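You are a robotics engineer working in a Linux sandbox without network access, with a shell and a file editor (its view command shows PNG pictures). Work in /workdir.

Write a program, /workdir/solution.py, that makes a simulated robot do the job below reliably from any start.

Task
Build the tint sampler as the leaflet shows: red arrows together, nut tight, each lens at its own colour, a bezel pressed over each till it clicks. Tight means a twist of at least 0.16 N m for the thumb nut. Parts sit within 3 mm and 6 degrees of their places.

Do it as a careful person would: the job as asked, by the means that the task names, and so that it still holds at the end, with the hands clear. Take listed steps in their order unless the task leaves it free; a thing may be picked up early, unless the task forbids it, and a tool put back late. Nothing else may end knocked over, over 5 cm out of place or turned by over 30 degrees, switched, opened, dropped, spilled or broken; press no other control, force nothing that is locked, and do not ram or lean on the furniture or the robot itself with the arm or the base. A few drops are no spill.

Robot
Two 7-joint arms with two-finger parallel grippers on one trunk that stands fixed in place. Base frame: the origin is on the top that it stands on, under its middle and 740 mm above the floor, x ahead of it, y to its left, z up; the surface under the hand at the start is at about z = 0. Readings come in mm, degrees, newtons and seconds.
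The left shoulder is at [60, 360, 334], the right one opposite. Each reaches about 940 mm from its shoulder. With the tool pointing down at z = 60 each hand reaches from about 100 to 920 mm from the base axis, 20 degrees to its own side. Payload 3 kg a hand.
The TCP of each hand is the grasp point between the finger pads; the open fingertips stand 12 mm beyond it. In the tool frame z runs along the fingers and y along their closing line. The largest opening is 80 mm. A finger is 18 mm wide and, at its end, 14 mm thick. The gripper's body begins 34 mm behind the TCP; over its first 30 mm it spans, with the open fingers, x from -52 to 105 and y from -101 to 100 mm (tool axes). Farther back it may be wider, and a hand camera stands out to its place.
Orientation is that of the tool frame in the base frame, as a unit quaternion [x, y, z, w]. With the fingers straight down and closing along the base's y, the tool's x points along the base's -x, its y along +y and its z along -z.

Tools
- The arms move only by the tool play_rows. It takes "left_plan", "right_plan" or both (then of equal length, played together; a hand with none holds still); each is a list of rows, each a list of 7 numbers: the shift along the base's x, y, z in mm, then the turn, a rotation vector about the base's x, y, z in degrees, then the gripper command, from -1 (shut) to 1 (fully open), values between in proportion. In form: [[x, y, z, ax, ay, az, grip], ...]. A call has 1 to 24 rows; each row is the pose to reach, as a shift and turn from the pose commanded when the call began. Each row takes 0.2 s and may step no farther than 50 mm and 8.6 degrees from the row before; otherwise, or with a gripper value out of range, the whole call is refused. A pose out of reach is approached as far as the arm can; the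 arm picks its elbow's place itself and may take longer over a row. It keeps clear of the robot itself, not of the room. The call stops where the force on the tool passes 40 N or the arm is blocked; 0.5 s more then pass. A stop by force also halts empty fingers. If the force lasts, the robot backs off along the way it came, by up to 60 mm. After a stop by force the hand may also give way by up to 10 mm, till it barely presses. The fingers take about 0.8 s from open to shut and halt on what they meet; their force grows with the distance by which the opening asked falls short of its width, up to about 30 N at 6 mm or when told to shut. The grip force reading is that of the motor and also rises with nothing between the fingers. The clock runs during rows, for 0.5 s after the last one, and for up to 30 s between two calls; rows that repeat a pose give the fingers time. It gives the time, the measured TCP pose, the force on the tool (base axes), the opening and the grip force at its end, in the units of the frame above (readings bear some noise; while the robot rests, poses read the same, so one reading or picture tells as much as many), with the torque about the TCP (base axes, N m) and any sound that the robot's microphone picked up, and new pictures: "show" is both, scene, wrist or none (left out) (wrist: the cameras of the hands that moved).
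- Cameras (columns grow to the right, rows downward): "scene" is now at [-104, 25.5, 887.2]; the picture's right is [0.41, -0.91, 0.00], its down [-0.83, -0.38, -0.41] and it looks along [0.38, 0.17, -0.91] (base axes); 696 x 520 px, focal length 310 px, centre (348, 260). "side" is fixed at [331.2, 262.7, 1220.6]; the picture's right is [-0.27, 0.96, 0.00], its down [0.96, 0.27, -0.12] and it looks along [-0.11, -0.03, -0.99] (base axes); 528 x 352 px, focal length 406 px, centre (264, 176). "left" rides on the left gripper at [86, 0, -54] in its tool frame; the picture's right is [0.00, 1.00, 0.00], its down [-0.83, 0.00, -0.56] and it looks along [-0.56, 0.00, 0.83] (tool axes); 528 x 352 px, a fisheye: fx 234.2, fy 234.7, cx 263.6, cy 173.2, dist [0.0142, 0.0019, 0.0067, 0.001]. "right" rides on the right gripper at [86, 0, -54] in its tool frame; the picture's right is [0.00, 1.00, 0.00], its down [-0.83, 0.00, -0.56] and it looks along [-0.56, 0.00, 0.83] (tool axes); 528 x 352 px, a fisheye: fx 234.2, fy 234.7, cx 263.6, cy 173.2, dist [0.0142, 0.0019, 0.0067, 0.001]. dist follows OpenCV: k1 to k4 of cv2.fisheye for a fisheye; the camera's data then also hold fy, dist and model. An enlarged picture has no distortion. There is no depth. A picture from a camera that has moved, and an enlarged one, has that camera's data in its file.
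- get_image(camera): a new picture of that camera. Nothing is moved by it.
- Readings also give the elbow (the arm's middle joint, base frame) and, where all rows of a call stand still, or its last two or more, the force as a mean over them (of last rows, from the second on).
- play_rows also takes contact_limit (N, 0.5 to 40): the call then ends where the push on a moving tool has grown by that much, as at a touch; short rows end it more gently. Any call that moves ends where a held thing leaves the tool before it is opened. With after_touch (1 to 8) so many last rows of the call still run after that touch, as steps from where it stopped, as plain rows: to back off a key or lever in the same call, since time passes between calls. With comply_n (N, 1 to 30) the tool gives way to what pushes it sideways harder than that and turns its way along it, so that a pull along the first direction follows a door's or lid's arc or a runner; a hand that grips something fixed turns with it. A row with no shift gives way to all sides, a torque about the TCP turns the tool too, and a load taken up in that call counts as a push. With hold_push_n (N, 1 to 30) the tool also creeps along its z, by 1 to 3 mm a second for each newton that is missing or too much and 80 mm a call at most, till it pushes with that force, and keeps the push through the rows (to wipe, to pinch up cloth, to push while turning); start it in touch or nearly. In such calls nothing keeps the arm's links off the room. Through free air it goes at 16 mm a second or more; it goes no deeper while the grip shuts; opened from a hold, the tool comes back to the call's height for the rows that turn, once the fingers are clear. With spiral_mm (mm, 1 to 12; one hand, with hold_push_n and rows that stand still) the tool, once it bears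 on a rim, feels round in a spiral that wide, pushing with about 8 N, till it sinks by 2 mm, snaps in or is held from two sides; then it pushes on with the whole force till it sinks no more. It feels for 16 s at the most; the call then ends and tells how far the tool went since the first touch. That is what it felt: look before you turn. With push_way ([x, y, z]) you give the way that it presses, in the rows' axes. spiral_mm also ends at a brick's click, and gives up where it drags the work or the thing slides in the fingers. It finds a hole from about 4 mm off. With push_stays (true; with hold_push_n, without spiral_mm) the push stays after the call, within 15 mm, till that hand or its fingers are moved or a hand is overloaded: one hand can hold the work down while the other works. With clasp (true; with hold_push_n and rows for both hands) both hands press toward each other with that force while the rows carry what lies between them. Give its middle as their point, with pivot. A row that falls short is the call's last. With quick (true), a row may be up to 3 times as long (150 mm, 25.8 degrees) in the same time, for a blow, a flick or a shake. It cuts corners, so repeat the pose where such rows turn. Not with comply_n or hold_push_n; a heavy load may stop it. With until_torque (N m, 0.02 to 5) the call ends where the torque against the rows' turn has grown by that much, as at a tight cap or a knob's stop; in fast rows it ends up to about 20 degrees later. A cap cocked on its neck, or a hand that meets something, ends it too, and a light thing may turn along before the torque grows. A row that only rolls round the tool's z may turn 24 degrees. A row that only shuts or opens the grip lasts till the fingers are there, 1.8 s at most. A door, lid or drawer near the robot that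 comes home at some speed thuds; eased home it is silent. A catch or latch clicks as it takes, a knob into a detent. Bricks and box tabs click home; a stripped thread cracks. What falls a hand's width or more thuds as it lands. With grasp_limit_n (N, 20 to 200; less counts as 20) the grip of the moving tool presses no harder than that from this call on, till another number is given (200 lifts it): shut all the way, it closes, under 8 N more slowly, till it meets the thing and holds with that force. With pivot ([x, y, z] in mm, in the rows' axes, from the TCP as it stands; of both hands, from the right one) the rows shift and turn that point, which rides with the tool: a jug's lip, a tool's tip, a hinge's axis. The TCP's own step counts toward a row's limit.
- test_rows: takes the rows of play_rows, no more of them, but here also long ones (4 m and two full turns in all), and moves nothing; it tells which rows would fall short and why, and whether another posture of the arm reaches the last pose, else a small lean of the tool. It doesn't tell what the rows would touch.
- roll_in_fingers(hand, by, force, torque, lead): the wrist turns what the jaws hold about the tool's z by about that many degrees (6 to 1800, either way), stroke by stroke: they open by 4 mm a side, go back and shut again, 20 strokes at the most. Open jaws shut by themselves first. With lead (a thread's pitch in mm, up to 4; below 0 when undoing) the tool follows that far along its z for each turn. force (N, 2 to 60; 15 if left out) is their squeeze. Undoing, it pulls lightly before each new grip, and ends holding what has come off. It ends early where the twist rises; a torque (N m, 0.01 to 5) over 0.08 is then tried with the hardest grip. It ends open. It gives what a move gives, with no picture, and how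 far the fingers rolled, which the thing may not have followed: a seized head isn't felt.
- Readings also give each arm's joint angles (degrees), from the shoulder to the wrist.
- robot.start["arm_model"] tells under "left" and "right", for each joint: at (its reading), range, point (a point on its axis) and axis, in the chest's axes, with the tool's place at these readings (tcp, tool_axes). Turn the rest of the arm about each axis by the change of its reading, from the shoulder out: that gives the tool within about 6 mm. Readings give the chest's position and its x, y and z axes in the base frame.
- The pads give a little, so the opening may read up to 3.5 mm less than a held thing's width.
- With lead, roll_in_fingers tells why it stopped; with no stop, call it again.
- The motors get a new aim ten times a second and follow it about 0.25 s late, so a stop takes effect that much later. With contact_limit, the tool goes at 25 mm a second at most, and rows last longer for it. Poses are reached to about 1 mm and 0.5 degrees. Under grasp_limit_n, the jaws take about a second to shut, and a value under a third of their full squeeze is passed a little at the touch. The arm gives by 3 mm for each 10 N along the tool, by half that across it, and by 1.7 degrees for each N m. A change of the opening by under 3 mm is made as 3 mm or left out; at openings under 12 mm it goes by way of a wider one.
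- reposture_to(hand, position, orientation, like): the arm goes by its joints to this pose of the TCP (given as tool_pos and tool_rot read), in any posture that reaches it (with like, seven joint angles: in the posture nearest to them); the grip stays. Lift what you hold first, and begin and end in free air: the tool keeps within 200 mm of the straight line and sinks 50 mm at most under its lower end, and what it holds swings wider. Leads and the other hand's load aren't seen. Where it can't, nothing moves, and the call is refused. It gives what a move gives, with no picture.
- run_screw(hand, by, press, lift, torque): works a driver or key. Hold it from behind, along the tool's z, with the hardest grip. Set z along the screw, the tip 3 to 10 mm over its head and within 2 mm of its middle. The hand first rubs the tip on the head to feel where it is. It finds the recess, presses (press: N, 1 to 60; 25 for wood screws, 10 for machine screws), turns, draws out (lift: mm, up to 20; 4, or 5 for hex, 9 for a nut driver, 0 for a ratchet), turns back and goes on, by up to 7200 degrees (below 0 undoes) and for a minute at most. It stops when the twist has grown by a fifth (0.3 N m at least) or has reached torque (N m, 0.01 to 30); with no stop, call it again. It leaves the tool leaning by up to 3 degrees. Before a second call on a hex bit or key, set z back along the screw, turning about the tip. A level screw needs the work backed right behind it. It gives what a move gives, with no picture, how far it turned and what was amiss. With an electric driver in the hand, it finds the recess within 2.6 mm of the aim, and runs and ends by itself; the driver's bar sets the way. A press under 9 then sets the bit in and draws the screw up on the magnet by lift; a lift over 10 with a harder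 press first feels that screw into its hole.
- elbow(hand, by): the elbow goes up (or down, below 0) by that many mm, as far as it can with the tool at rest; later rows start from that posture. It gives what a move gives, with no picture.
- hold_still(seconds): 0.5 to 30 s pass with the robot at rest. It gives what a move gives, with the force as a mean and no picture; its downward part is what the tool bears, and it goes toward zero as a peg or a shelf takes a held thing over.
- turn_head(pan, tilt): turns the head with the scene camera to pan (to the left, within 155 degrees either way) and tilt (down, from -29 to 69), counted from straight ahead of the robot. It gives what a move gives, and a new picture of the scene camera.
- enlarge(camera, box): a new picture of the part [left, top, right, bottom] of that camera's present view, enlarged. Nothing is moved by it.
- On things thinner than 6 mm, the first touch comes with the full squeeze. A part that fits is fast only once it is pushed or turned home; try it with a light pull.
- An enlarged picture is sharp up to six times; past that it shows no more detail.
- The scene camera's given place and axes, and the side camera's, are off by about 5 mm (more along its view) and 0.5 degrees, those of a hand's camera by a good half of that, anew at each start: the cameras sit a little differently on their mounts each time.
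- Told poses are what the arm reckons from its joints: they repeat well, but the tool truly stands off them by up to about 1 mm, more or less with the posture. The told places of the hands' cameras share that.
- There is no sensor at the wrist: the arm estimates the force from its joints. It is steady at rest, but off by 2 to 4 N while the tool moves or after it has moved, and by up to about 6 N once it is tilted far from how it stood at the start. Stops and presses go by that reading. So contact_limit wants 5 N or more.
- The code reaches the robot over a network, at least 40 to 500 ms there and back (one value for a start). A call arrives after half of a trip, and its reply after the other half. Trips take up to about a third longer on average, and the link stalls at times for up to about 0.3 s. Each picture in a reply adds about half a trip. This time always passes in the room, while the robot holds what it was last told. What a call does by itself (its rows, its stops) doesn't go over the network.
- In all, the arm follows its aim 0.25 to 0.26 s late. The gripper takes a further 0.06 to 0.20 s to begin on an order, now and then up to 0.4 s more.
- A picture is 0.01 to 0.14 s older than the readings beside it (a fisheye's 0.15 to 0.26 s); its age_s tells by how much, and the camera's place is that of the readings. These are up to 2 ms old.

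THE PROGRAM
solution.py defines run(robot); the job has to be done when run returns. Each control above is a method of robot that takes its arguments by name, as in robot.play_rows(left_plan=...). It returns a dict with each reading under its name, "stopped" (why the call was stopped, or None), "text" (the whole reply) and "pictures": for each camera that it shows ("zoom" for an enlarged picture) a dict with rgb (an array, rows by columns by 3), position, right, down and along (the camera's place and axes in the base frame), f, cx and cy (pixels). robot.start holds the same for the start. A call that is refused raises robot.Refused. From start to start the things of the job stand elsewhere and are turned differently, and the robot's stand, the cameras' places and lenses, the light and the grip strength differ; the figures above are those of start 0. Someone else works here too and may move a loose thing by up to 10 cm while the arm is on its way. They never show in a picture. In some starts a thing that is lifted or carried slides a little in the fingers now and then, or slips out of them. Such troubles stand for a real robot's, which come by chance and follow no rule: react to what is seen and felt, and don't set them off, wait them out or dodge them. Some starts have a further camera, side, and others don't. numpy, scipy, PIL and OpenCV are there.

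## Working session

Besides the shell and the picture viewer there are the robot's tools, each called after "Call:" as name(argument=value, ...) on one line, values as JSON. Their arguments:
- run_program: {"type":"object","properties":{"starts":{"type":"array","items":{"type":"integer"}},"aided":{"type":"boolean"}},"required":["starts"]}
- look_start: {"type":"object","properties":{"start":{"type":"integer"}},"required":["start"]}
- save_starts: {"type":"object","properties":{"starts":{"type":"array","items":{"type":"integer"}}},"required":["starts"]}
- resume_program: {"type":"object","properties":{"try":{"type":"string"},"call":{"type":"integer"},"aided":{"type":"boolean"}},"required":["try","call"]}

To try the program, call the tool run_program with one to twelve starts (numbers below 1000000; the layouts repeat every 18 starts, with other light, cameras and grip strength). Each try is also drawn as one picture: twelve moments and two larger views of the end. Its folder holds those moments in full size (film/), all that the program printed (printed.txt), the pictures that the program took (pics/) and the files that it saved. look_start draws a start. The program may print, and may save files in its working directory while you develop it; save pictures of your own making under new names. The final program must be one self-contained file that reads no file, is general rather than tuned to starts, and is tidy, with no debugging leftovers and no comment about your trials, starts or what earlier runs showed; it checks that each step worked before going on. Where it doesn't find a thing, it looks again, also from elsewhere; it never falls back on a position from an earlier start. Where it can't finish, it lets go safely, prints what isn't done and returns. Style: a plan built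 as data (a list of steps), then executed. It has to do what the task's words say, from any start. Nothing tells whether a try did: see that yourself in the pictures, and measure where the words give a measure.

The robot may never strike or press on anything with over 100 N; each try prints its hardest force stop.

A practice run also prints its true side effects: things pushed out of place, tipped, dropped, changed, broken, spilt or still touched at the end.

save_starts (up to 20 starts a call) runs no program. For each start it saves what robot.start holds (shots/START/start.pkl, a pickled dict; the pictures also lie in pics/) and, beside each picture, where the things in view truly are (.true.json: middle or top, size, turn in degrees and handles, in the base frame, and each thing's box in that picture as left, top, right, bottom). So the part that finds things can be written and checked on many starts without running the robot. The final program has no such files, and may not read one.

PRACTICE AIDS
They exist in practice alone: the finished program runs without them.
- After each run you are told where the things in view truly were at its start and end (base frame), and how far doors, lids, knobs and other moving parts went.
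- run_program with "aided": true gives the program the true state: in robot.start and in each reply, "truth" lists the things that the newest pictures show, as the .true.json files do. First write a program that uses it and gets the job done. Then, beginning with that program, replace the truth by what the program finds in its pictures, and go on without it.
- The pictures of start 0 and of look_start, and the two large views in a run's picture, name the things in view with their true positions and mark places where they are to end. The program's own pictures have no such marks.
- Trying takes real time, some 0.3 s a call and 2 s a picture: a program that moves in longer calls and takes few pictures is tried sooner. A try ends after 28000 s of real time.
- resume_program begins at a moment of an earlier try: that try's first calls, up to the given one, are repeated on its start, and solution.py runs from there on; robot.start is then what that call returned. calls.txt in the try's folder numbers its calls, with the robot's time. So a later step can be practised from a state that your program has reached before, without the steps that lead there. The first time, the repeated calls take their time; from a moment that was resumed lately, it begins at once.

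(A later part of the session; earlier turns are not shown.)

```bash
cd /workdir; cat src/f_hand.py src/g_room.py
```

```text
# ---------------------------------------------------------------- the hands

MOUNT = Pose([86.2, 0.0, -53.8], turn([0, -34.22, 0]) @ [[0, -1, 0], [1, 0, 0], [0, 0, 1]])
SHUT = 0.0
# A parked arm points outward, with its shoulder's housing turned out of the other hand's way.
BERTH = np.array([-135.0, 14.0, 48.0, 106.0, -11.0, 64.0, -84.0])


class Setback(Exception):
    """Something went wrong that another try may mend."""


class Refusal(Setback):
    """The robot would not do a call; nothing has moved."""


class Link:
    """The robot, with its newest readings and the snaps and pops of catches that it has heard."""

    def __init__(self, robot):
        self.robot, self.readings, self.sounds = robot, robot.start, []

    def __call__(self, control, **arguments):
        try:
            reply = getattr(self.robot, control)(**arguments)
        except self.robot.Refused as refusal:
            raise Refusal(f"{control} was refused: {refusal}") from None
        if "left_tool_pos" in reply:
            self.readings = reply
        self.sounds += re.findall("snap|pop", str(reply.get("heard")))
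        return reply

    def clicked(self, since):
        """Whether a catch has taken, and not let go again, after so many sounds."""
        return self.sounds[since:][-1:] == ["snap"]

    def enlarged(self, name, whole, pixels):
        """An enlarged view of the square round these pixels of a camera's whole view."""
        low, high = np.clip(pixels.min(0), 0, whole.size), np.clip(pixels.max(0), 0, whole.size)
        half = np.clip((high - low).max() / 2, whole.size[0] / 12, whole.size[1] / 2)
        middle = np.clip((low + high) / 2, half, whole.size - half)
        box = [int(round(edge)) for edge in (*(middle - half), *(middle + half))]
        return View(self("enlarge", camera=name, box=box)["pictures"]["zoom"], whole.camera)


def pad_shape(width):
    """The borders of the black finger pads, in the tool frame."""
    borders = [([8.64, 9.33, -6.0], [8.64, 9.33, 7.5]), ([7.0, 8.25, -6.55], [-7.5, 8.25, -6.55]),
               ([8.64, 2.5, 8.5], [8.64, 7.5, 8.5]), ([-8.64, 2.5, -6.55], [-8.64, 7.5, -6.55])]
    edges = [line(*(np.add(ends, [0, width / 2, 0]) * [1, side, 1])) for ends in borders for side in (-1, 1)]
    return Shape(joined(edges), [], width / 2, 0.0)


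class Hand:
    """One arm with its gripper and camera. Its aim is the pose that the tool would take in free air."""

    def __init__(self, link, side):
        start = link.robot.start
        self.link, self.side, self.lens = link, side, start["pictures"][side]
        self.chain = Chain(start["arm_model"][side], Pose(start["chest position"], np.transpose(start["chest axes"])))
        self.outward = np.sign(self.chain.shoulder[1])
        self.berth = self.chain.forward(BERTH[None])[2][0]
        self.mount, self.aim, self.opening = MOUNT, self.pose, FULL_OPENING
        self.load = self.hold = None  # the thing in the fingers, and its pose in the tool frame
        self.taken = self.posture  # the posture that it last went to by its joints
        self.failures = []  # the postures at both ends of each move that it did not make

    def reading(self, name):
        return np.array(self.link.readings[f"{self.side}_{name}"], float)

    @property
    def pose(self):
        return Pose(self.reading("tool_pos"), Rotation.from_quat(self.reading("tool_rot")).as_matrix())

    @property
    def yaw(self):
        return float(bearing(self.pose.R[:, 1])) - 90

    @property
    def lean(self):
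        return -5 * round(np.degrees(np.arcsin(np.clip(self.pose.R[2, 0], -1, 1))) / 5)

    @property
    def posture(self):
        return self.reading("joint angles")

    @property
    def width(self):
        return float(self.reading("width"))

    @property
    def parked(self):
        return apart(self.pose.p, self.berth) < 20

    def failed(self, goals, start=None):
        """How often the arm has failed to get to postures like these, or to get there from one like the start."""
        def like(these, that):
            return np.abs(these - that)[..., :6].max(-1) < 10

        return sum(like(goals, b) * (start is None or like(start, a)) for a, b in self.failures)

    def at(self, place):
        """The tool at a place, turned as it is now."""
        return Pose(place, tool_axes(self.yaw, self.lean))

    def play(self, poses, **options):
        """Plays one row for each pose."""
        grip = 2 * self.opening / FULL_OPENING - 1
        rows = [[*(pose.p - self.aim.p), *turn_of(pose.R @ self.aim.R.T), grip] for pose in poses]
        reply = self.link("play_rows", **{f"{self.side}_plan": np.round(rows, 3).tolist()}, **options)
        self.aim = self.pose if reply["stopped"] else poses[-1]
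        if "near the robot" in str(reply["stopped"]):
            self.failures.append((self.posture, self.taken))
        return reply

    def follow(self, poses, **options):
        """Plays any number of poses, and returns why it was stopped, if it was."""
        stops = (self.play(poses[first:first + ROWS], **options)["stopped"] for first in range(0, len(poses), ROWS))
        return next(filter(None, stops), None)

    def way(self, goal, step=ROW_SHIFT):
        """Poses along the straight way to the goal."""
        start = self.aim
        shift, spin_by = goal.p - start.p, turn_of(goal.R @ start.R.T)
        count = int(max(np.linalg.norm(shift) / step, np.linalg.norm(spin_by) / ROW_TURN)) + 1
        return [start.turned(spin_by * share).shifted(shift * share) for share in np.arange(1, count + 1) / count]

    def move(self, goal, **options):
        """Goes straight to a pose in free air."""
        for _ in range(3):
            stopped = self.follow(self.way(goal) + [goal], **options)
            if stopped:
                raise Setback(f"the {self.side} hand stopped: {stopped}")
            self.aim = self.pose
            if np.linalg.norm(self.aim.p - goal.p) < 1.0:
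                return
        if np.linalg.norm(self.aim.p - goal.p) > 3.0:
            raise Setback(f"the {self.side} hand fell short of its goal")

    def lower(self, goal, feel=25.0):
        """Goes down to a pose, feeling its way over the last stretch; False if it met something."""
        feel += 20.0 * bool(self.lean)
        if self.aim.p[2] > goal.p[2] + feel + 3:
            self.move(goal.shifted(feel * UP))
        return not self.follow(self.way(goal, 2.5) + [goal], contact_limit=7)

    def rise(self, height=None):
        height = height or hover(self.lean)
        if self.pose.p[2] < height - 3:
            self.move(Pose([*self.pose.p[:2], height], self.pose.R))

    def rock_down(self, goal, high, low):
        """Goes from one height over a pose to another, rocking so that a held part finds its way in.

        Returns how far above the pose the tool ends.
        """
        rocks = 4.0 * np.sin(0.4 * np.pi * np.arange(21)) * (0.6 if self.load.kind == "wheel" else 1.0)
        rows = [goal.turned(rock * UP).shifted(z * UP) for rock, z in zip(rocks, np.linspace(high, low, len(rocks)))]
        self.play(rows, contact_limit=16)
        return self.pose.p[2] - goal.p[2]

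    def screw(self, angle, pitch=PITCH, step=ROW_ROLL, **options):
        """Turns clockwise, and sinks as a thread of this pitch does."""
        turns = np.linspace(0, angle, int(angle / step) + 2)[1:]
        return self.play([self.aim.turned(-by * UP).shifted(-pitch * by / 360 * UP) for by in turns], **options)

    def grip(self, opening):
        if opening != self.opening:
            self.opening = opening
            self.play([self.aim])

    def take_posture(self, posture, splits=3):
        """Goes by the joints to a posture; in shorter legs if the robot refuses the whole way."""
        points, _, place, axes = self.chain.forward(posture[None])
        try:
            reply = self.link("reposture_to", hand=self.side, position=place[0].tolist(), like=posture.tolist(),
                              orientation=Rotation.from_matrix(axes[0]).as_quat().tolist())
        except Refusal:
            if not splits:
                raise
            self.take_posture((self.posture + posture) / 2, splits - 1)
            return self.take_posture(posture, splits - 1)
        self.aim, self.taken = self.pose, posture
        if reply["stopped"] or np.linalg.norm(self.reading("elbow") - points[0, 3]) > 60:
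            raise Setback(f"the {self.side} arm did not reach its posture: {reply['stopped']}")

    def look(self, points=None):
        """The camera's view, enlarged round the points if there are any, with the hand masked."""
        tool = self.pose
        if points is None:
            view = View(self.link("get_image", camera=self.side)["pictures"][self.side], tool @ self.mount)
        else:
            whole = View(self.lens, tool @ self.mount)
            view = self.link.enlarged(self.side, whole, whole.project(points))
        for side in (-1, 1):
            outward = np.array([1, side, 1])
            pad = grid([-9.5, 9.5], self.width / 2 + np.array([-0.5, 15.0]), [-7.0, 10.0])
            root = grid([-12.0, 12.0], self.width / 2 + np.array([10.0, 30.0]), [-36.0])
            view.hide(tool(pad * outward))
            view.hide(tool(np.vstack([pad[pad[:, 2] < 0], root]) * outward))
        for y in range(-120, 120, 20):
            view.hide(tool(grid([-25.0, 25.0], [y, y + 20], [-32.0, -60.0])))
        return view

    def calibrate(self):
        """Finds where the camera truly sits from its picture of the open fingers."""
        shape, whole = pad_shape(self.width), View(self.lens, MOUNT)
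        view = self.link.enlarged(self.side, whole, whole.project(1.2 * shape.outline.points))
        fit = view.locate(shape, Pose([0, 0, 0]), np.array([3.0, 3.0, 3.0, 0.05, 0.05, 0.05]))
        if fit.support > 0.6:
            self.mount = fit.pose.inverse() @ MOUNT
        return fit.support > 0.6


# ---------------------------------------------------------------- keeping clear

ALL_YAWS = np.arange(0.0, 360.0, 15.0)
SWINGS = [-150, -135, -120, -45, -30, 0, 30, 45, 120, 135, 150]
LEANS = (15, 20)  # so far the tool may lean to reach a part that lies close to a pedestal
BINS, BINS_TOP, WALL = 110.0, 220.0, 200.0  # the bins and the bench's back wall begin so far behind the leaflet
LOWEST_WRIST = 115.0
SHYNESS = 45.0  # the robot refuses to bring one arm nearer than this to the other
# The head's mast and an arm's pedestal as posts: x, y, radius, top. The pedestal includes the robot's own margin.
MAST = [(0, 0, 55, 105), (38, 0, 34, 105), (-10, 0, 32, 300), (-50, 0, 50, 900)]
PEDESTAL = np.array([(-60, 0, 96, 125), (-80, 0, 85, 140), (0, 0, 98, 334)])
# The gripper, its camera and the wrist as balls in the tool frame: x, y, z, radius.
GRIPPER = np.vstack([grid([-18, 22], [-89, -45, 0, 45, 89], [-46, -85], [13]), grid([0], [0], [-135, -200, -255], [48]),
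                     [[-36, 0, -56, 17], [36, 0, -56, 22], [62, 0, -56, 20], [86, 0, -58, 24]]])
FINGER = np.vstack([grid([-5, 5], [4, 10], [7.5], [4.5]), [[0, 8, -6, 11], [0, 17, -24, 14]]])

Stance = namedtuple("Stance", "merit posture hand")


def best_of(options):
    return max(options, key=lambda option: option[0])


def tool_balls(opening, load=None, hold=None):
    """Balls round the hand and what it holds, in the tool frame."""
    finger = FINGER + [0, opening / 2, 0, 0]
    balls = [GRIPPER, finger, finger * [1, -1, 1, 1]]
    if load:
        rim = (SHAPES[load].radius - 5) * heading(np.arange(0, 360, 15 if load == "wheel" else 60)) + 5 * UP
        balls.append(np.column_stack([hold(rim), np.full(len(rim), 5.0)]))
    return np.vstack(balls)


def arm_balls(chain, postures, tool):
    """Balls round an arm, as centres and radii: one set for the upper arm and one for all beyond the elbow."""
    points, directions, place, axes = chain.forward(postures)
    shoulder, upper_end, elbow, wrist = (points[:, joint] for joint in (0, 2, 3, 4))
    upper = [shoulder + share * (upper_end - shoulder) for share in (0.3, 0.55, 0.8)]
    upper += [joint + side * 62 * directions[:, k] for joint, k in ((shoulder, 1), (elbow, 3)) for side in (-1, 1)]
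    fore = [wrist - back * directions[:, 4] for back in (0, 80, 160, 240)]
    fore += [wrist + side * 45 * directions[:, 5] for side in (-1, 1)]
    hand = tool[:, :3] @ axes.transpose(0, 2, 1) + place[:, None]
    return (np.stack(upper, 1), np.full(len(upper), 60.0)), \
        (np.concatenate([np.stack(fore, 1), hand], 1), np.concatenate([np.full(len(fore), 50.0), tool[:, 3]]))


def gap(these, those):
    """The least distance between two sets of balls, for each posture."""
    return (np.linalg.norm(these[0][:, :, None] - those[0][:, None], axis=-1) - these[1][:, None] - those[1]).min((1, 2))


class Room:
    """What stands on the table, and postures and routes that keep the arms clear of it."""

    def __init__(self, hands):
        self.hands, self.things, self.leaflet = hands, [], None
        self.snags = []  # places where a finger met something unseen
        self.whim, self.chance = 0.0, np.random.default_rng(0)  # after setbacks, a whim varies the stances and the margins

    def other(self, hand):
        return next(other for other in self.hands if other is not hand)

    def posts(self):
        """Upright cylinders round all that is in the way: x, y, radius, top."""
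        held = [hand.load for hand in self.hands]
        table = (0, 0, 5000, 0 if self.leaflet else LEAFLET_HEIGHT)
        standing = [post for thing in self.things if thing.pose and thing not in held for post in thing.posts]
        pedestals = [post + [*hand.chain.shoulder[:2], -20 * self.whim, 0] for hand in self.hands for post in PEDESTAL]
        return np.array([table, *MAST, *pedestals, *self.snags, *standing], float)

    def clearance(self, hand, postures, tool, posts):
        """How far the arm keeps from everything, for each posture."""
        upper, outer = arm_balls(hand.chain, postures, tool)
        centres, radii = outer
        aside = apart(centres[:, :, None], posts) - posts[:, 2]
        above = centres[:, :, None, 2] - posts[:, 3]
        distance = np.where((aside > 0) & (above > 0), np.hypot(aside, above), np.maximum(aside, above)).min(2)
        if self.leaflet:
            x, y, z = np.moveaxis(self.leaflet.inverse()(centres), -1, 0)
            face = (z * LEAFLET_DEPTH - x * LEAFLET_HEIGHT) / np.hypot(LEAFLET_DEPTH, LEAFLET_HEIGHT)
            outside = np.max([face, -x, np.abs(y) - LEAFLET_WIDTH / 2, z - LEAFLET_HEIGHT], 0)
            rear = self.leaflet.p[0] + np.where((y > 0) & (z < BINS_TOP), BINS, WALL)
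            distance = np.min([distance, outside - 8, rear - centres[..., 0]], 0)
        own = upper[0][:, :5], upper[1][:5]
        parked = arm_balls(self.other(hand).chain, BERTH[None], GRIPPER)[0]
        return np.min([(distance - radii).min(1), gap(outer, own), gap(outer, parked) - SHYNESS], 0)

    def merits(self, hand, place, opening, yaws, lean=0.0):
        """For each yaw and each way to hold the arm, the posture over a place and its merit for going down there.

        The merit grows with the slack of the joints and with the clearance, and is negative where there is none.
        """
        posts, tool = self.posts(), tool_balls(opening)
        posts = posts[(apart(posts, place) > posts[:, 2]) & (apart(posts, place) < posts[:, 2] + 330)]
        yaw, swing, flip = grid(yaws, SWINGS, [1, -1]).T
        heights = max(hover(lean), place[2]), place[2]
        high, low = (hand.chain.solve([*place[:2], z], yaw, swing, flip, lean) for z in heights)
        slack = np.minimum(hand.chain.slack(high), hand.chain.slack(low))
        merit = np.full(len(yaw), -100.0)
        fit = (slack > (2.0 if lean else 3.5)) & (hand.chain.forward(low)[0][:, 4, 2] > LOWEST_WRIST)
        if fit.any():
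            clear = np.minimum(*(self.clearance(hand, postures[fit], tool, posts) for postures in (high, low)))
            ease = np.minimum(slack[fit], 15) + 0.3 * np.minimum(clear, 30) + np.minimum(clear, 8)
            ease -= 0.3 * np.abs(swing[fit]) ** 0.5 + 2.0 * (flip[fit] < 0)
            ease *= 1 - self.whim * self.chance.random(fit.sum())
            merit[fit] = np.where(clear > 1, np.maximum(ease, 0.1) * 0.2 ** hand.failed(high[fit]), clear - 2)
        merit -= 3e-4 * np.nan_to_num(np.abs(high - hand.posture).max(1)) * merit.clip(0)
        return merit.reshape(len(yaws), -1), high.reshape(len(yaws), -1, 7)

    def stances(self, hand, place, opening, yaws=ALL_YAWS, lean=0.0):
        """The best stance over a place for each yaw."""
        merits, postures = self.merits(hand, place, opening, yaws, lean)
        return [Stance(merits[k, best], postures[k, best], hand) for k, best in enumerate(merits.argmax(1))]

    def stance(self, hands, place, opening, yaws=ALL_YAWS, lean=0.0):
        """The best stance of these hands over a place; an arm that is out already is preferred."""
        options = [best_of(self.stances(hand, place, opening, yaws, lean)) for hand in hands]
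        return max(options, key=lambda stance: stance.merit * (1 if stance.hand.parked else 2))

    def swivel(self, hand, place, opening):
        """The stance over a place from which the hand can turn clockwise for long, and that angle."""
        merits, postures = self.merits(hand, place, opening, ALL_YAWS)
        ahead = np.minimum.accumulate([np.roll(merits, k, 0) for k in range(len(ALL_YAWS) - 1)])
        scores = ahead * np.linspace(0, 1, len(ahead))[:, None, None]
        steps, *start = np.unravel_index(scores.argmax(), scores.shape)
        return Stance(scores.max(), postures[tuple(start)], hand), ALL_YAWS[steps]

    def route(self, hand, goal, margin):
        """Postures up to the goal, between which the arm can go straight by its joints; None if there are none."""
        chain, start, posts = hand.chain, hand.posture, self.posts()
        tool = tool_balls(hand.width, hand.load and hand.load.kind, hand.hold)
        at_ends = self.clearance(hand, np.array([start, goal]), tool, posts)

        def free(a, b):
            shares = np.linspace(0, 1, 4 + int(np.abs(b - a).max() / 4))[:, None]
            postures = a + shares * (b - a)
            places = chain.forward(postures)[2]
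            strays = np.linalg.norm(places - places[0] - shares * (places[-1] - places[0]), axis=1).max()
            if strays > 160 or places[:, 2].min() < min(places[0, 2], places[-1, 2]) - 35 or hand.failed(b, a):
                return False
            from_ends = np.abs(postures[:, None] - [start, goal]).max(2)
            needed = np.minimum((at_ends - 4 + 0.02 * margin * from_ends).min(1), margin)
            return (self.clearance(hand, postures, tool, posts) > needed).all()

        def cost(*postures):
            """A short way is best, and a low one with a load."""
            height = chain.forward(np.array(postures))[2][:, 2].max() if hand.load else 0.0
            return np.linalg.norm(np.diff(postures, axis=0), axis=1).sum() + 0.7 * height

        if free(start, goal):
            return [goal]
        ends = chain.forward(np.array([start, goal]))[2] - chain.shoulder
        reaches = [min(*apart(ends), 230), 260, 340, 420, 560]
        share, reach, height, swing = grid(np.linspace(0, 1, 5), reaches, [130, 200, 320], SWINGS).T
        places = reach[:, None] * heading(np.interp(share, [0, 1], bearing(ends))) + chain.shoulder * [1, 1, 0]
        vias = chain.solve(places + height[:, None] * UP, 0.0, swing)
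        vias[:, 6] = np.interp(share, [0, 1], [start[6], goal[6]])
        vias = vias[(chain.slack(vias) > 3.5) & (hand.failed(vias) == 0)]
        vias = sorted(vias[self.clearance(hand, vias, tool, posts) > margin], key=lambda via: cost(start, via, goal))
        firsts, lasts = [], []
        for via in vias:
            first, last = free(start, via), free(via, goal)
            if first and last:
                return [via, goal]
            firsts += [via] * int(first)
            lasts += [via] * int(last)
        pairs = sorted(((a, b) for a in firsts[:40] for b in lasts[:40]), key=lambda pair: cost(start, *pair, goal))
        return next(([a, b, goal] for a, b in pairs if free(a, b)), None)

    def go(self, hand, goal):
        """Takes an arm to a posture. A move that fails is avoided from then on, and one that is refused is undone."""
        if np.abs(goal - hand.posture).max() < 0.5:
            return
        route = self.route(hand, goal, 25.0) or self.route(hand, goal, 10.0)
        for posture in route or [goal]:
            start = hand.posture
            hand.failures.append((start, posture))
            if not route:
                raise Setback(f"there is no clear route for the {hand.side} arm")
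            try:
                hand.take_posture(posture)
            except Refusal:
                hand.take_posture(start)
                raise
            hand.failures.pop()

    def park(self, hand):
        """Puts an arm away at its own side."""
        if not hand.parked:
            self.go(hand, BERTH)

    def travel(self, stance):
        """Takes one arm to a stance, with the other one out of the way."""
        if stance.merit <= 0:
            raise Setback(f"the {stance.hand.side} hand has no room there")
        self.park(self.other(stance.hand))
        self.go(stance.hand, stance.posture)
        return stance.hand
```

```bash
cd /workdir; cat src/h_stock.py src/i_handle.py
```

```text
# ---------------------------------------------------------------- taking stock

TILES, TILE_REACH = grid([100, 500], [-600, -200, 200, 600], [0]), 200.0
# Places and yaws from which the left hand looks round when the head's camera isn't enough; the right one mirrors them.
LOOKOUTS = [([430, 640, 400], -150), ([420, 130, 400], 180), ([150, 760, 400], -120)]
OVERLOOK = 300.0  # from this height a hand's camera sees all of the sampler
SURE, REMEMBERED = 0.64, 0.56  # merits: of a sighting that ends the search, and of the place where a thing last was
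AT_SEAT = 7.0  # a part that lies nearer than this to its seat is worked into it where it lies


class Stock:
    """Knows where the parts are, and looks for them when that is in doubt."""

    def __init__(self, link, room):
        self.link, self.room = link, room
        self.foot, self.wheel, self.nut = Thing("foot"), Thing("wheel"), Thing("nut")
        self.lenses = {colour: Thing("lens", colour) for colour in TINTS}
        self.bezels = [Thing("bezel") for _ in POCKETS]
        self.parts = [self.foot, self.wheel, self.nut, *self.bezels, *self.lenses.values()]
        room.things += self.parts
        self.in_doubt = True
        self.drift = np.zeros(3)  # by how much the head's camera misplaces things
        self.decoys = []  # the kinds and places at which a close look found nothing
        self.overview = self.mat = self.bare = None

    def loose(self, kind):
        return [thing for thing in self.parts if thing.kind == kind and (thing.seat is None or kind == "foot")]

    def floor(self, place):
        """The height of the surface that a small part would lie on at a place."""
        on_wheel = self.wheel.seat is not None and apart(place, self.wheel.pose.p) < WHEEL_RADIUS
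        return (FOOT_TOP + PLATE) * on_wheel

    def may_lie(self, view, thing, pose):
        """Whether a small part can be at a pose in a view: it rests on something, and has its own colour there."""
        if thing.kind not in SMALL:
            return True
        shape, fitted = SHAPES[thing.kind], [part for part in self.parts if part.seat]
        place = middle(shape, pose)
        under = [post[3] for part in fitted for post in part.posts if apart(place, post) < post[2] + shape.radius]
        taken = any(part.kind == thing.kind and apart(place, part.pose.p) < AT_SEAT for part in fitted)
        if taken or not self.floor(place) - 4.5 < underside(shape, pose) < max([PEG_TOP, *under]) + 4.5:
            return False
        if thing.kind == "lens" and self.floor(place):
            if apart(place, self.wheel.pose.p) < HUB_RADIUS or tint_misfits(view, pose)[thing.colour] > 0.08:
                return False
        return credible(view, thing.kind, pose)

    def views(self, whole, enlarge):
        """Enlarged views, with their centres, of the tiles and the large parts that a camera sees."""
        border = leaflet_border(10)
        leaflet = self.room.leaflet(np.vstack([border, border * [1, 1, 0]]))
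        whole.hide(leaflet)
        large = [found.pose.p for kind in ("foot", "wheel") if self.loose(kind)
                 for found in matches(whole, SHAPES[kind], FROM_AFAR[kind][0], [300, 0], 750)[:1]]
        for centre, reach in [(centre, 30.0) for centre in large] + [(tile, TILE_REACH) for tile in TILES]:
            pixels = whole.project(centre + grid(*[np.linspace(-reach, reach, 5)] * 2, [0]))
            if whole.shows(pixels).mean() > 0.4 and (whole.fisheye is None or whole.scale(centre) > 0.3):
                margin = reach + (35 if reach == TILE_REACH else FOOT_RADIUS)
                view = enlarge(centre + grid([-margin, margin], [-margin, margin], [0]))
                view.hide(leaflet)
                yield view, centre, reach

    def head_views(self):
        for hand in self.room.hands:
            self.room.park(hand)
        for pan, tilt in ((0, 62), (15, 55), (-15, 55)):
            picture = self.link("turn_head", pan=pan, tilt=tilt)["pictures"]["scene"]
            whole = View(picture, told_camera(picture).shifted(self.drift))
            leaflet = find_leaflet(whole)
            if leaflet.support > 0.4:
                self.room.leaflet, self.overview = leaflet.pose, whole
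                return self.views(whole, lambda points: self.link.enlarged("scene", whole, whole.project(points)))
        raise Setback("the leaflet is nowhere to be seen")

    def rounds(self):
        """The views of a search, one standpoint after another; first those on the leaflet's side of the bench."""
        yield self.head_views(), True
        for place, yaw in LOOKOUTS:
            for hand in sorted(self.room.hands, key=lambda hand: -hand.outward * self.room.leaflet.p[1]):
                with suppress(Setback):
                    posture = hand.chain.solve(np.multiply(place, [1, hand.outward, 1]), yaw * hand.outward)[0]
                    self.room.travel(Stance(1, posture, hand)).grip(FULL_OPENING)
                    yield self.views(hand.look(), hand.look), False

    def inspect_sampler(self):
        """Sightings, from straight above, of the mounted sampler and of loose parts that lie on it or beside it."""
        hand = self.room.travel(self.room.stance(self.room.hands, self.foot.pose(OVERLOOK * UP), FULL_OPENING))
        hand.grip(FULL_OPENING)
        view = hand.look(envelope(self.foot.pose, FOOT_RADIUS + 60, FOOT_TOP))
        foot = pinpoint(view, self.foot, 45, self.may_lie)
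        if foot is None:
            return []
        self.move_sampler(foot.shifted(FOOT_TOP * UP))
        self.refit_sampler(view, (-3, 0, 3))
        white = ring_colour(view, foot, [117, 120, 123], FOOT_TOP).min()
        vacant = [pocket for pocket in self.wheel.pose(POCKETS)
                  if ring_colour(view, Pose(pocket), [4, 8], 0).min() > 0.8 * white]
        strays = [found for kind in SMALL if self.loose(kind) for height in (0, FOOT_TOP + RIM_TOP)
                  for found in sightings(view, kind, foot(height * UP), FOOT_RADIUS + 40)
                  if (apart(found.pose.p, foot.p) < FOOT_RADIUS) == (height > 0)
                  and any(self.may_lie(view, thing, found.pose) for thing in self.loose(kind))
                  and not (kind == "lens" and any(apart(found.pose.p, pocket) < AT_SEAT for pocket in vacant))]
        return [Sighting("foot", self.foot.pose, 2.0), *strays]

    def merit(self, thing, found):
        """How well a sighting suits a thing, by its support, its colour and what is known of its place."""
        stayed = bool(thing.pose and apart(thing.pose.p, found.pose.p) < 25)
        misled = sum(kind == thing.kind and apart(place, found.pose.p) < 20 for kind, place in self.decoys)
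        return found.support + 0.05 * stayed - 0.15 * misled - min(3 * found.misfits.get(thing.colour, 0), 0.3)

    def likeliest(self, sighted):
        """Shares the sightings out among the loose things; where a thing last was counts as a weak sighting."""
        remembered = [Sighting(kind, thing.pose, REMEMBERED, thing.rough, {other: other != thing.colour for other in TINTS})
                      for kind in FROM_AFAR for thing in self.loose(kind) if thing.pose]
        distinct, shares = [], {}
        for found in sorted(sighted, key=lambda found: (list(FROM_AFAR).index(found.kind), -found.support)) + remembered:
            if not any(explained_by(found, other) for other in distinct):
                distinct.append(found)
        for kind in FROM_AFAR:
            things, options = self.loose(kind), [found for found in distinct if found.kind == kind]
            merits = np.reshape([self.merit(thing, found) for thing in things for found in options], (len(things), len(options)))
            shares.update({things[row]: options[column] for row, column in zip(*linear_sum_assignment(merits, True))})
        return shares

    def survey(self):
        """Looks for the loose parts from one standpoint after another, till all are clearly seen."""
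        wanted = [thing for kind in FROM_AFAR for thing in self.loose(kind)]
        sighted = self.inspect_sampler() if self.wheel.seat else []
        for views, rough in self.rounds():
            sighted += [found for view, centre, reach in views for kind in FROM_AFAR if self.loose(kind)
                        for found in sightings(view, kind, centre, reach, rough, fallen=self.mat is not None)]
            shares = self.likeliest(sighted)
            if all(thing in shares and self.merit(thing, shares[thing]) > SURE for thing in wanted):
                break
        missing = [thing.name for thing in wanted if not thing.pose and thing not in shares]
        if missing:
            raise Setback("not found: " + ", ".join(missing))
        for thing, found in shares.items():
            if not thing.seat:
                thing.pose, thing.rough = found.pose, found.rough
            elif apart(thing.pose.p, found.pose.p) > 6 or abs(wrap(thing.pose.yaw - found.pose.yaw)) > 5:
                self.move_sampler(found.pose.shifted(FOOT_TOP * UP))
        if self.mat is None:
            self.note_fixtures()
        self.bare, self.in_doubt = bare_places(self.overview, self.mat), False

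    def note_fixtures(self):
        """Notes the pegs that the lenses lie on, and the colour of the mat."""
        for lens in self.lenses.values():
            self.room.things.append(Thing("peg", pose=level(lens.pose.p * [1, 1, 0])))
            self.room.things[-1].rough = lens.rough
        self.mat = np.nanmedian([ring_colour(self.overview, bezel.pose, [36, 40], 0) for bezel in self.bezels], 0)

    def correct(self, thing, pose):
        """Takes a close sighting over. What the head's camera saw along with the thing is off by as much."""
        if thing.rough and abs(pose.p[2] - thing.pose.p[2]) < 5:
            error = (pose.p - thing.pose.p) * [1, 1, 0]
            self.drift += error
            self.room.leaflet = self.room.leaflet.shifted(error)
            for other in self.room.things:
                other.pose = other.pose.shifted(error * other.rough)
        thing.pose, thing.rough = pose, False

    def check_tint(self, lens, view):
        """If a lens proves to have the colour of another loose one, the two were mixed up."""
        misfits = tint_misfits(view, lens.pose)
        other = min(self.loose("lens"), key=lambda other: misfits[other.colour] - 0.01 * (other is lens))
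        if other is not lens:
            lens.pose, lens.rough, other.pose, other.rough = other.pose, other.rough, lens.pose, lens.rough
            raise Setback(f"this is the {other.name}")

    def miss(self, thing):
        self.in_doubt = True
        self.decoys.append((thing.kind, thing.pose.p))
        raise Setback(f"the {thing.name} is not where it was")

    def fit(self, thing, seat):
        thing.seat, thing.pose, thing.rough = seat, self.wheel.pose @ seat, False

    def move_sampler(self, wheel):
        for thing in self.parts:
            thing.pose = wheel @ thing.seat if thing.seat else thing.pose

    def refit_sampler(self, view, turns=(0,)):
        """Finds the mounted wheel anew in a close view; it may have turned by about one of these angles."""
        covered = [apart(POCKETS, bezel.seat.p).argmin() for bezel in self.bezels if bezel.seat]
        shape, spread = wheel_shape(covered, bool(self.nut.seat)), np.array([3, 3, 0.8, 0.1, 0.1, 1.5])
        guesses = [level([*self.wheel.pose.p[:2], FOOT_TOP], self.wheel.pose.yaw + by) for by in turns]
        fit = max((view.locate(shape, guess, spread) for guess in guesses), key=lambda fit: fit.support)
        if fit.support < 0.42:
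            self.miss(self.wheel)
        self.move_sampler(level(fit.pose.p, fit.pose.yaw))


# ---------------------------------------------------------------- handling parts

# How each kind is held: the opening on the way down, the reading with it in the fingers, and the height of the
# grasp point over its underside.
Grip = namedtuple("Grip", "wide width height")
GRIPS = {"wheel": Grip(50.0, 33.0, 20.0), "nut": Grip(44.0, 28.8, 16.0),
         "lens": Grip(52.0, 37.9, 12.3), "bezel": Grip(65.0, 50.9, 14.3)}
ASKEW = 4.0  # a part that leans more than this in the fingers is laid down and taken again
TUMBLED = 50.0  # a part that leans more than this has to be turned over
TIPS_BACK = 74.0  # let go with less lean than this, a part tips onto its underside
# For each lean with which a part may be let go, how low the grasp point can get over the table.
LOWEST = {0: TIP + 0.5, 15: TIP + 2.8, 20: TIP + 3.5, -30: TIP + 4.5, -60: 25.0, -90: 57.0}
SPARE = 3.5  # a part that has fallen on the sampler is still gripped from this much higher up
SEARCH = 35.0  # how far from its expected place a close look seeks a thing


def grips(hand, kind):
    return abs(hand.width - GRIPS[kind].width) < 3.0


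def lies_at(thing, seat):
    return apart(thing.pose.p, seat.p) < AT_SEAT and thing.pose.tilt < 25


def grasp_point(kind, pose):
    """Where the grasp point goes for a part that lies so; the fingers reach lower on one that leans."""
    shape = SHAPES[kind]
    return middle(shape, pose) + (GRIPS[kind].height - shape.height / 2 - np.interp(slant(pose), [10, 35], [0, 5])) * UP


def grasp_yaws(pose, step=15.0):
    """A part that leans is taken at the ends of its level diameter."""
    if slant(pose) < 8:
        return np.arange(0.0, 360.0, step)
    return bearing(pose.R[:, 2]) + grid([0, 180], [-8, 0, 8]).sum(1)


def release(hold, lean):
    """The lean with which to let go of a part, so that it lies or tips right side up, and whether it will."""
    tilts = {option: (Pose([0, 0, 0], tool_axes(0.0, option)) @ hold).tilt for option in LOWEST}
    best = min(tilts, key=lambda option: (np.clip(tilts[option], 35, TIPS_BACK), option != lean))
    return best, tilts[best] < TIPS_BACK


class Handler:
    """Picks parts up, carries them and lets them go."""

    def __init__(self, room, stock):
        self.room, self.stock, self.hands = room, stock, room.hands

    def look_at(self, hand, thing):
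        shape = SHAPES[thing.kind]
        return hand.look(None if shape.radius > 100 else envelope(level(thing.pose.p), shape.radius + SEARCH, shape.height))

    def sight(self, hand, thing):
        """Finds exactly how a thing under the hand lies, and returns the view."""
        view, upturned = self.look_at(hand, thing), thing.pose.tilt > 90
        pose = pinpoint(view, thing, SEARCH, self.stock.may_lie)
        if pose is None:
            self.stock.miss(thing)
        self.stock.correct(thing, pose)
        if thing.kind == "lens" and not self.on_sampler(thing):
            self.stock.check_tint(thing, view)
        if thing.kind == "lens" and upturned:  # from here a lens looks the same either side up
            thing.pose = overturned(SHAPES["lens"], pose)
        return view

    def visit(self, thing, yaws=ALL_YAWS):
        """Brings an open hand over a thing, and returns the hand."""
        hand = self.room.travel(self.room.stance(self.hands, [*thing.pose.p[:2], HOVER], FULL_OPENING, yaws))
        hand.grip(FULL_OPENING)
        return hand

    def on_sampler(self, thing):
        return apart(thing.pose.p, self.stock.foot.pose.p) < FOOT_RADIUS and thing is not self.stock.foot

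    def reaches(self, kind, seat):
        """How well the better hand gets a part to a seat, at either of two yaws that lie next to each other."""
        place, opening = grasp_point(kind, seat), GRIPS[kind].wide
        merits = [[stance.merit for stance in self.room.stances(hand, place, opening)] for hand in self.hands]
        return np.reshape(merits, (2, -1, 2)).max(1).min(1).max()

    def takes(self, thing, hand, yaws, lean=0.0):
        """The stances from which a hand takes a thing at these yaws."""
        place = grasp_point(thing.kind, thing.pose) + SPARE * self.on_sampler(thing) * UP
        return self.room.stances(hand, place, GRIPS[thing.kind].wide, yaws, lean)

    def shifting(self, thing, pose):
        """The best stance for taking a thing that lies so, only to lay it down again right side up."""
        options = []
        for lean in (0, *LEANS) if thing.kind in SMALL else (0,):
            yaws = grasp_yaws(pose, 5.0 if lean else 15.0)
            rights = [release(Pose([0, 0, 0], axes).inverse() @ pose, lean)[1] for axes in tool_axes(yaws, lean)]
            weights = np.where(rights, 1.0, 0.03) * (0.3 if lean else 1.0)
            options += [(weight * take.merit, take) for hand in self.hands
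                        for weight, take in zip(weights, self.takes(thing, hand, yaws, lean))]
        return best_of(options)[1]

    def choose(self, things, seat):
        """The thing, and the stance over it, from which a hand best brings it to a seat; also whether it can."""
        kind, room = things[0].kind, self.room
        goal, opening = grasp_point(kind, seat), GRIPS[kind].wide
        puts = {hand: room.stances(hand, goal, opening) for hand in self.hands}
        options = []
        for thing in things:
            easiest, yaws = 0.0, grasp_yaws(thing.pose)
            for hand in self.hands if thing.pose.tilt < TUMBLED else ():
                takes = self.takes(thing, hand, yaws)
                ends = [best_of(puts[hand])] * len(takes)
                if kind == "wheel":
                    ends = room.stances(hand, goal, opening, yaws + seat.yaw - thing.pose.yaw)
                for take, put in zip(takes, ends):
                    if take.merit > 0 and put.merit > 0:
                        both = min(take.merit, put.merit) + 0.1 * (take.merit + put.merit)
                        options.append((both * (1 if hand.parked else 1.6), thing, take, True))
                        easiest = max(easiest, take.merit)
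            if easiest < 5:
                take = self.shifting(thing, thing.pose)
                options.append((0.15 * take.merit, thing, take, False))
        return best_of(options)[1:]

    def reach_down(self, hand, thing):
        """Lowers the open fingers round a thing. On the sampler they feel their way as far down as they get."""
        x, y, z = grasp_point(thing.kind, thing.pose) - 0.12 * hand.lean * heading(hand.yaw)
        z, spare = max(z, LOWEST[hand.lean]), SPARE * (self.on_sampler(thing) and thing.kind in SMALL)
        if not hand.lower(hand.at([x, y, z - spare])) and hand.pose.p[2] > z + spare + 0.5:
            for side in (-1, 1):
                x, y, z = hand.pose([0, side * (hand.width / 2 + 7), TIP])
                self.room.snags = self.room.snags[-3:] + [(x, y, 3.0, z + 2)]
            raise Setback(f"the fingers met something beside the {thing.name}")

    def pick(self, thing, stance, seat=None):
        """Takes a thing that lies under the stance and lifts it, unless it is at its seat already."""
        hand, tilt = self.room.travel(stance), thing.pose.tilt
        hand.grip(GRIPS[thing.kind].wide)
        view = self.sight(hand, thing)
        if seat and lies_at(thing, seat):
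            raise Setback(f"the {thing.name} lies at its seat")
        if abs(thing.pose.tilt - tilt) > TUMBLED or np.abs(wrap(grasp_yaws(thing.pose) - hand.yaw)).min() > 8:
            raise Setback(f"the {thing.name} has to be taken another way")
        self.reach_down(hand, thing)
        hand.grip(SHUT)
        if not grips(hand, thing.kind):
            self.stock.miss(thing)
        pose = thing.pose if thing.kind == "wheel" else thing.pose @ level([0, 0, 0], hand.yaw - thing.pose.yaw)
        hand.hold = hand.pose.inverse() @ pose
        if self.on_sampler(thing):
            hand.move(hand.aim.shifted(10 * UP), contact_limit=9)
        hand.load = thing
        hand.rise()
        self.check_load(hand)
        return view

    def note_loss(self, hand):
        """If the load has left the fingers, it has to be looked for."""
        if hand.load and not grips(hand, hand.load.kind):
            hand.load.pose = level([*hand.pose.p[:2], self.stock.floor(hand.pose.p)], hand.load.pose.yaw)
            hand.load, self.stock.in_doubt = None, True

    def check_load(self, hand):
        name = hand.load.name
        self.note_loss(hand)
        if not hand.load:
            raise Setback(f"the {name} slipped out of the fingers")

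    def right_side_up(self, hand):
        """Checks a held lens that has been off its peg, and notes if it is upside down."""
        if hand.load.kind != "lens" or abs(hand.load.pose.p[2] - PEG_TOP) < 4:
            return True
        view = hand.look(envelope(hand.pose @ hand.hold, LENS_RADIUS + 2, LENS_EDGE + 1.5))
        self.refit_hold(hand, view)
        if shows_chamfer(view, hand.pose @ hand.hold):
            hand.hold = overturned(SHAPES["lens"], hand.hold)
        return (hand.pose @ hand.hold).tilt < 90

    def fetch(self, things, seat):
        """Gets one of the things into a hand that can bring it to the seat, by way of the mat if need be."""
        for _ in range(5):
            thing, stance, direct = self.choose(things, seat)
            view = self.pick(thing, stance, seat)
            if direct and thing.pose.tilt < ASKEW and self.right_side_up(stance.hand):
                return stance.hand, view
            self.lay_down(stance.hand)
            things = [thing]
        raise Setback(f"no hand can bring the {thing.name} to its place")

    def over(self, hand, seat, yaws=ALL_YAWS):
        """The best stance from which a hand sets its load on a seat."""
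        return self.room.stance([hand], grasp_point(hand.load.kind, seat), GRIPS[hand.load.kind].wide, yaws)

    def carry(self, stance):
        self.check_load(self.room.travel(stance))

    def refit_hold(self, hand, view):
        """Finds how the load sits in the fingers, and masks it in the view."""
        shape = SHAPES[hand.load.kind]
        spread = [2, 2, 1, 1, 1, 2] if hand.load.kind == "wheel" else [1.8, 0.8, 1, 1, 2.5, 0.1]
        fit = view.locate(shape, hand.pose @ hand.hold, np.array(spread))
        if fit.support > 0.5:
            hand.hold = hand.pose.inverse() @ fit.pose
        if fit.support < 0.5 or fit.pose.tilt > ASKEW:
            raise Setback(f"the {hand.load.name} has shifted in the fingers")
        view.hide(envelope(fit.pose, shape.radius + 2, shape.height + 1))

    def goal(self, hand, seat):
        """The tool's pose with the load at its seat; a round part keeps its yaw."""
        yaw = seat.yaw if hand.load.kind == "wheel" else (hand.pose @ hand.hold).yaw
        return level(seat.p, yaw) @ hand.hold.inverse()

    def line_up(self, stance, seat, height):
        """Holds the load this high over a seat on the wheel, looks at both, and returns the tool's goal."""
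        hand, wheel, shape = stance.hand, self.stock.wheel, SHAPES[stance.hand.load.kind]
        self.carry(stance)
        hand.move(self.goal(hand, wheel.pose @ seat).shifted(height * UP))
        view = hand.look(np.vstack([envelope(hand.pose @ hand.hold, shape.radius + 5, shape.height), envelope(wheel.pose @ seat, 50, 0)]))
        self.check_load(hand)
        self.refit_hold(hand, view)
        self.stock.refit_sampler(view)
        return self.goal(hand, wheel.pose @ seat)

    def let_go(self, hand):
        """Opens the fingers and takes the hand up."""
        if hand.load:
            hand.load.pose, hand.load = hand.pose @ hand.hold, None
        if hand.opening == SHUT:
            hand.grip(round(hand.width + 10))
        hand.rise()

    def lay_down(self, hand):
        """Lays the load on a bare place of the mat, where both hands reach it if there is such a place.

        The hand leans back as far as it takes for a tumbled load to tip onto its underside.
        """
        thing, (places, bare), posts = hand.load, self.stock.bare, self.room.posts()[1:]
        shape, grip, (lean, rights) = SHAPES[thing.kind], GRIPS[thing.kind], release(hand.hold, hand.lean)
        height = 1.2 + max(-underside(shape, Pose([0, 0, 0], tool_axes(0.0, lean)) @ hand.hold), LOWEST[lean])
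        room = np.minimum(bare, (apart(places[:, None], posts) - posts[:, 2]).min(1))
        room[(places[:, :2] % 40).any(1)] = 0
        places = [*places[room > max(shape.radius + 35, min(100, 0.6 * room.max()) * (lean < 0))]]
        places += [thing.pose.p * [1, 1, 0]] * int(thing.pose.p[2] < 3 and lean >= 0)
        options, ample = [], 26 if lean < 0 else 18
        for place in sorted(places, key=lambda place: apart(place, hand.pose.p)):
            own = self.room.stance([hand], place + height * UP, grip.wide, lean=lean)
            other = self.room.stance([hand if lean < 0 else self.room.other(hand)], place + grip.height * UP, grip.wide)
            options.append((min(own.merit, ample) * np.clip(other.merit / 18, 0.1, 1), own))
            if options[-1][0] == ample:
                break
        if not options:
            raise Setback(f"there is no room to lay the {thing.name} down")
        self.carry(best_of(options)[1])
        hand.lower(Pose([*hand.aim.p[:2], height], hand.aim.R))
        self.let_go(hand)
        lying = level(middle(shape, thing.pose) * [1, 1, 0], thing.pose.yaw)
        thing.pose = lying if rights else overturned(shape, lying)

    def free_hands(self):
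        """Leaves both hands empty and at least at their hovering height."""
        for hand in self.hands:
            self.note_loss(hand)
            if hand.load:
                hand.rise()
                self.lay_down(hand)
            self.let_go(hand)
```

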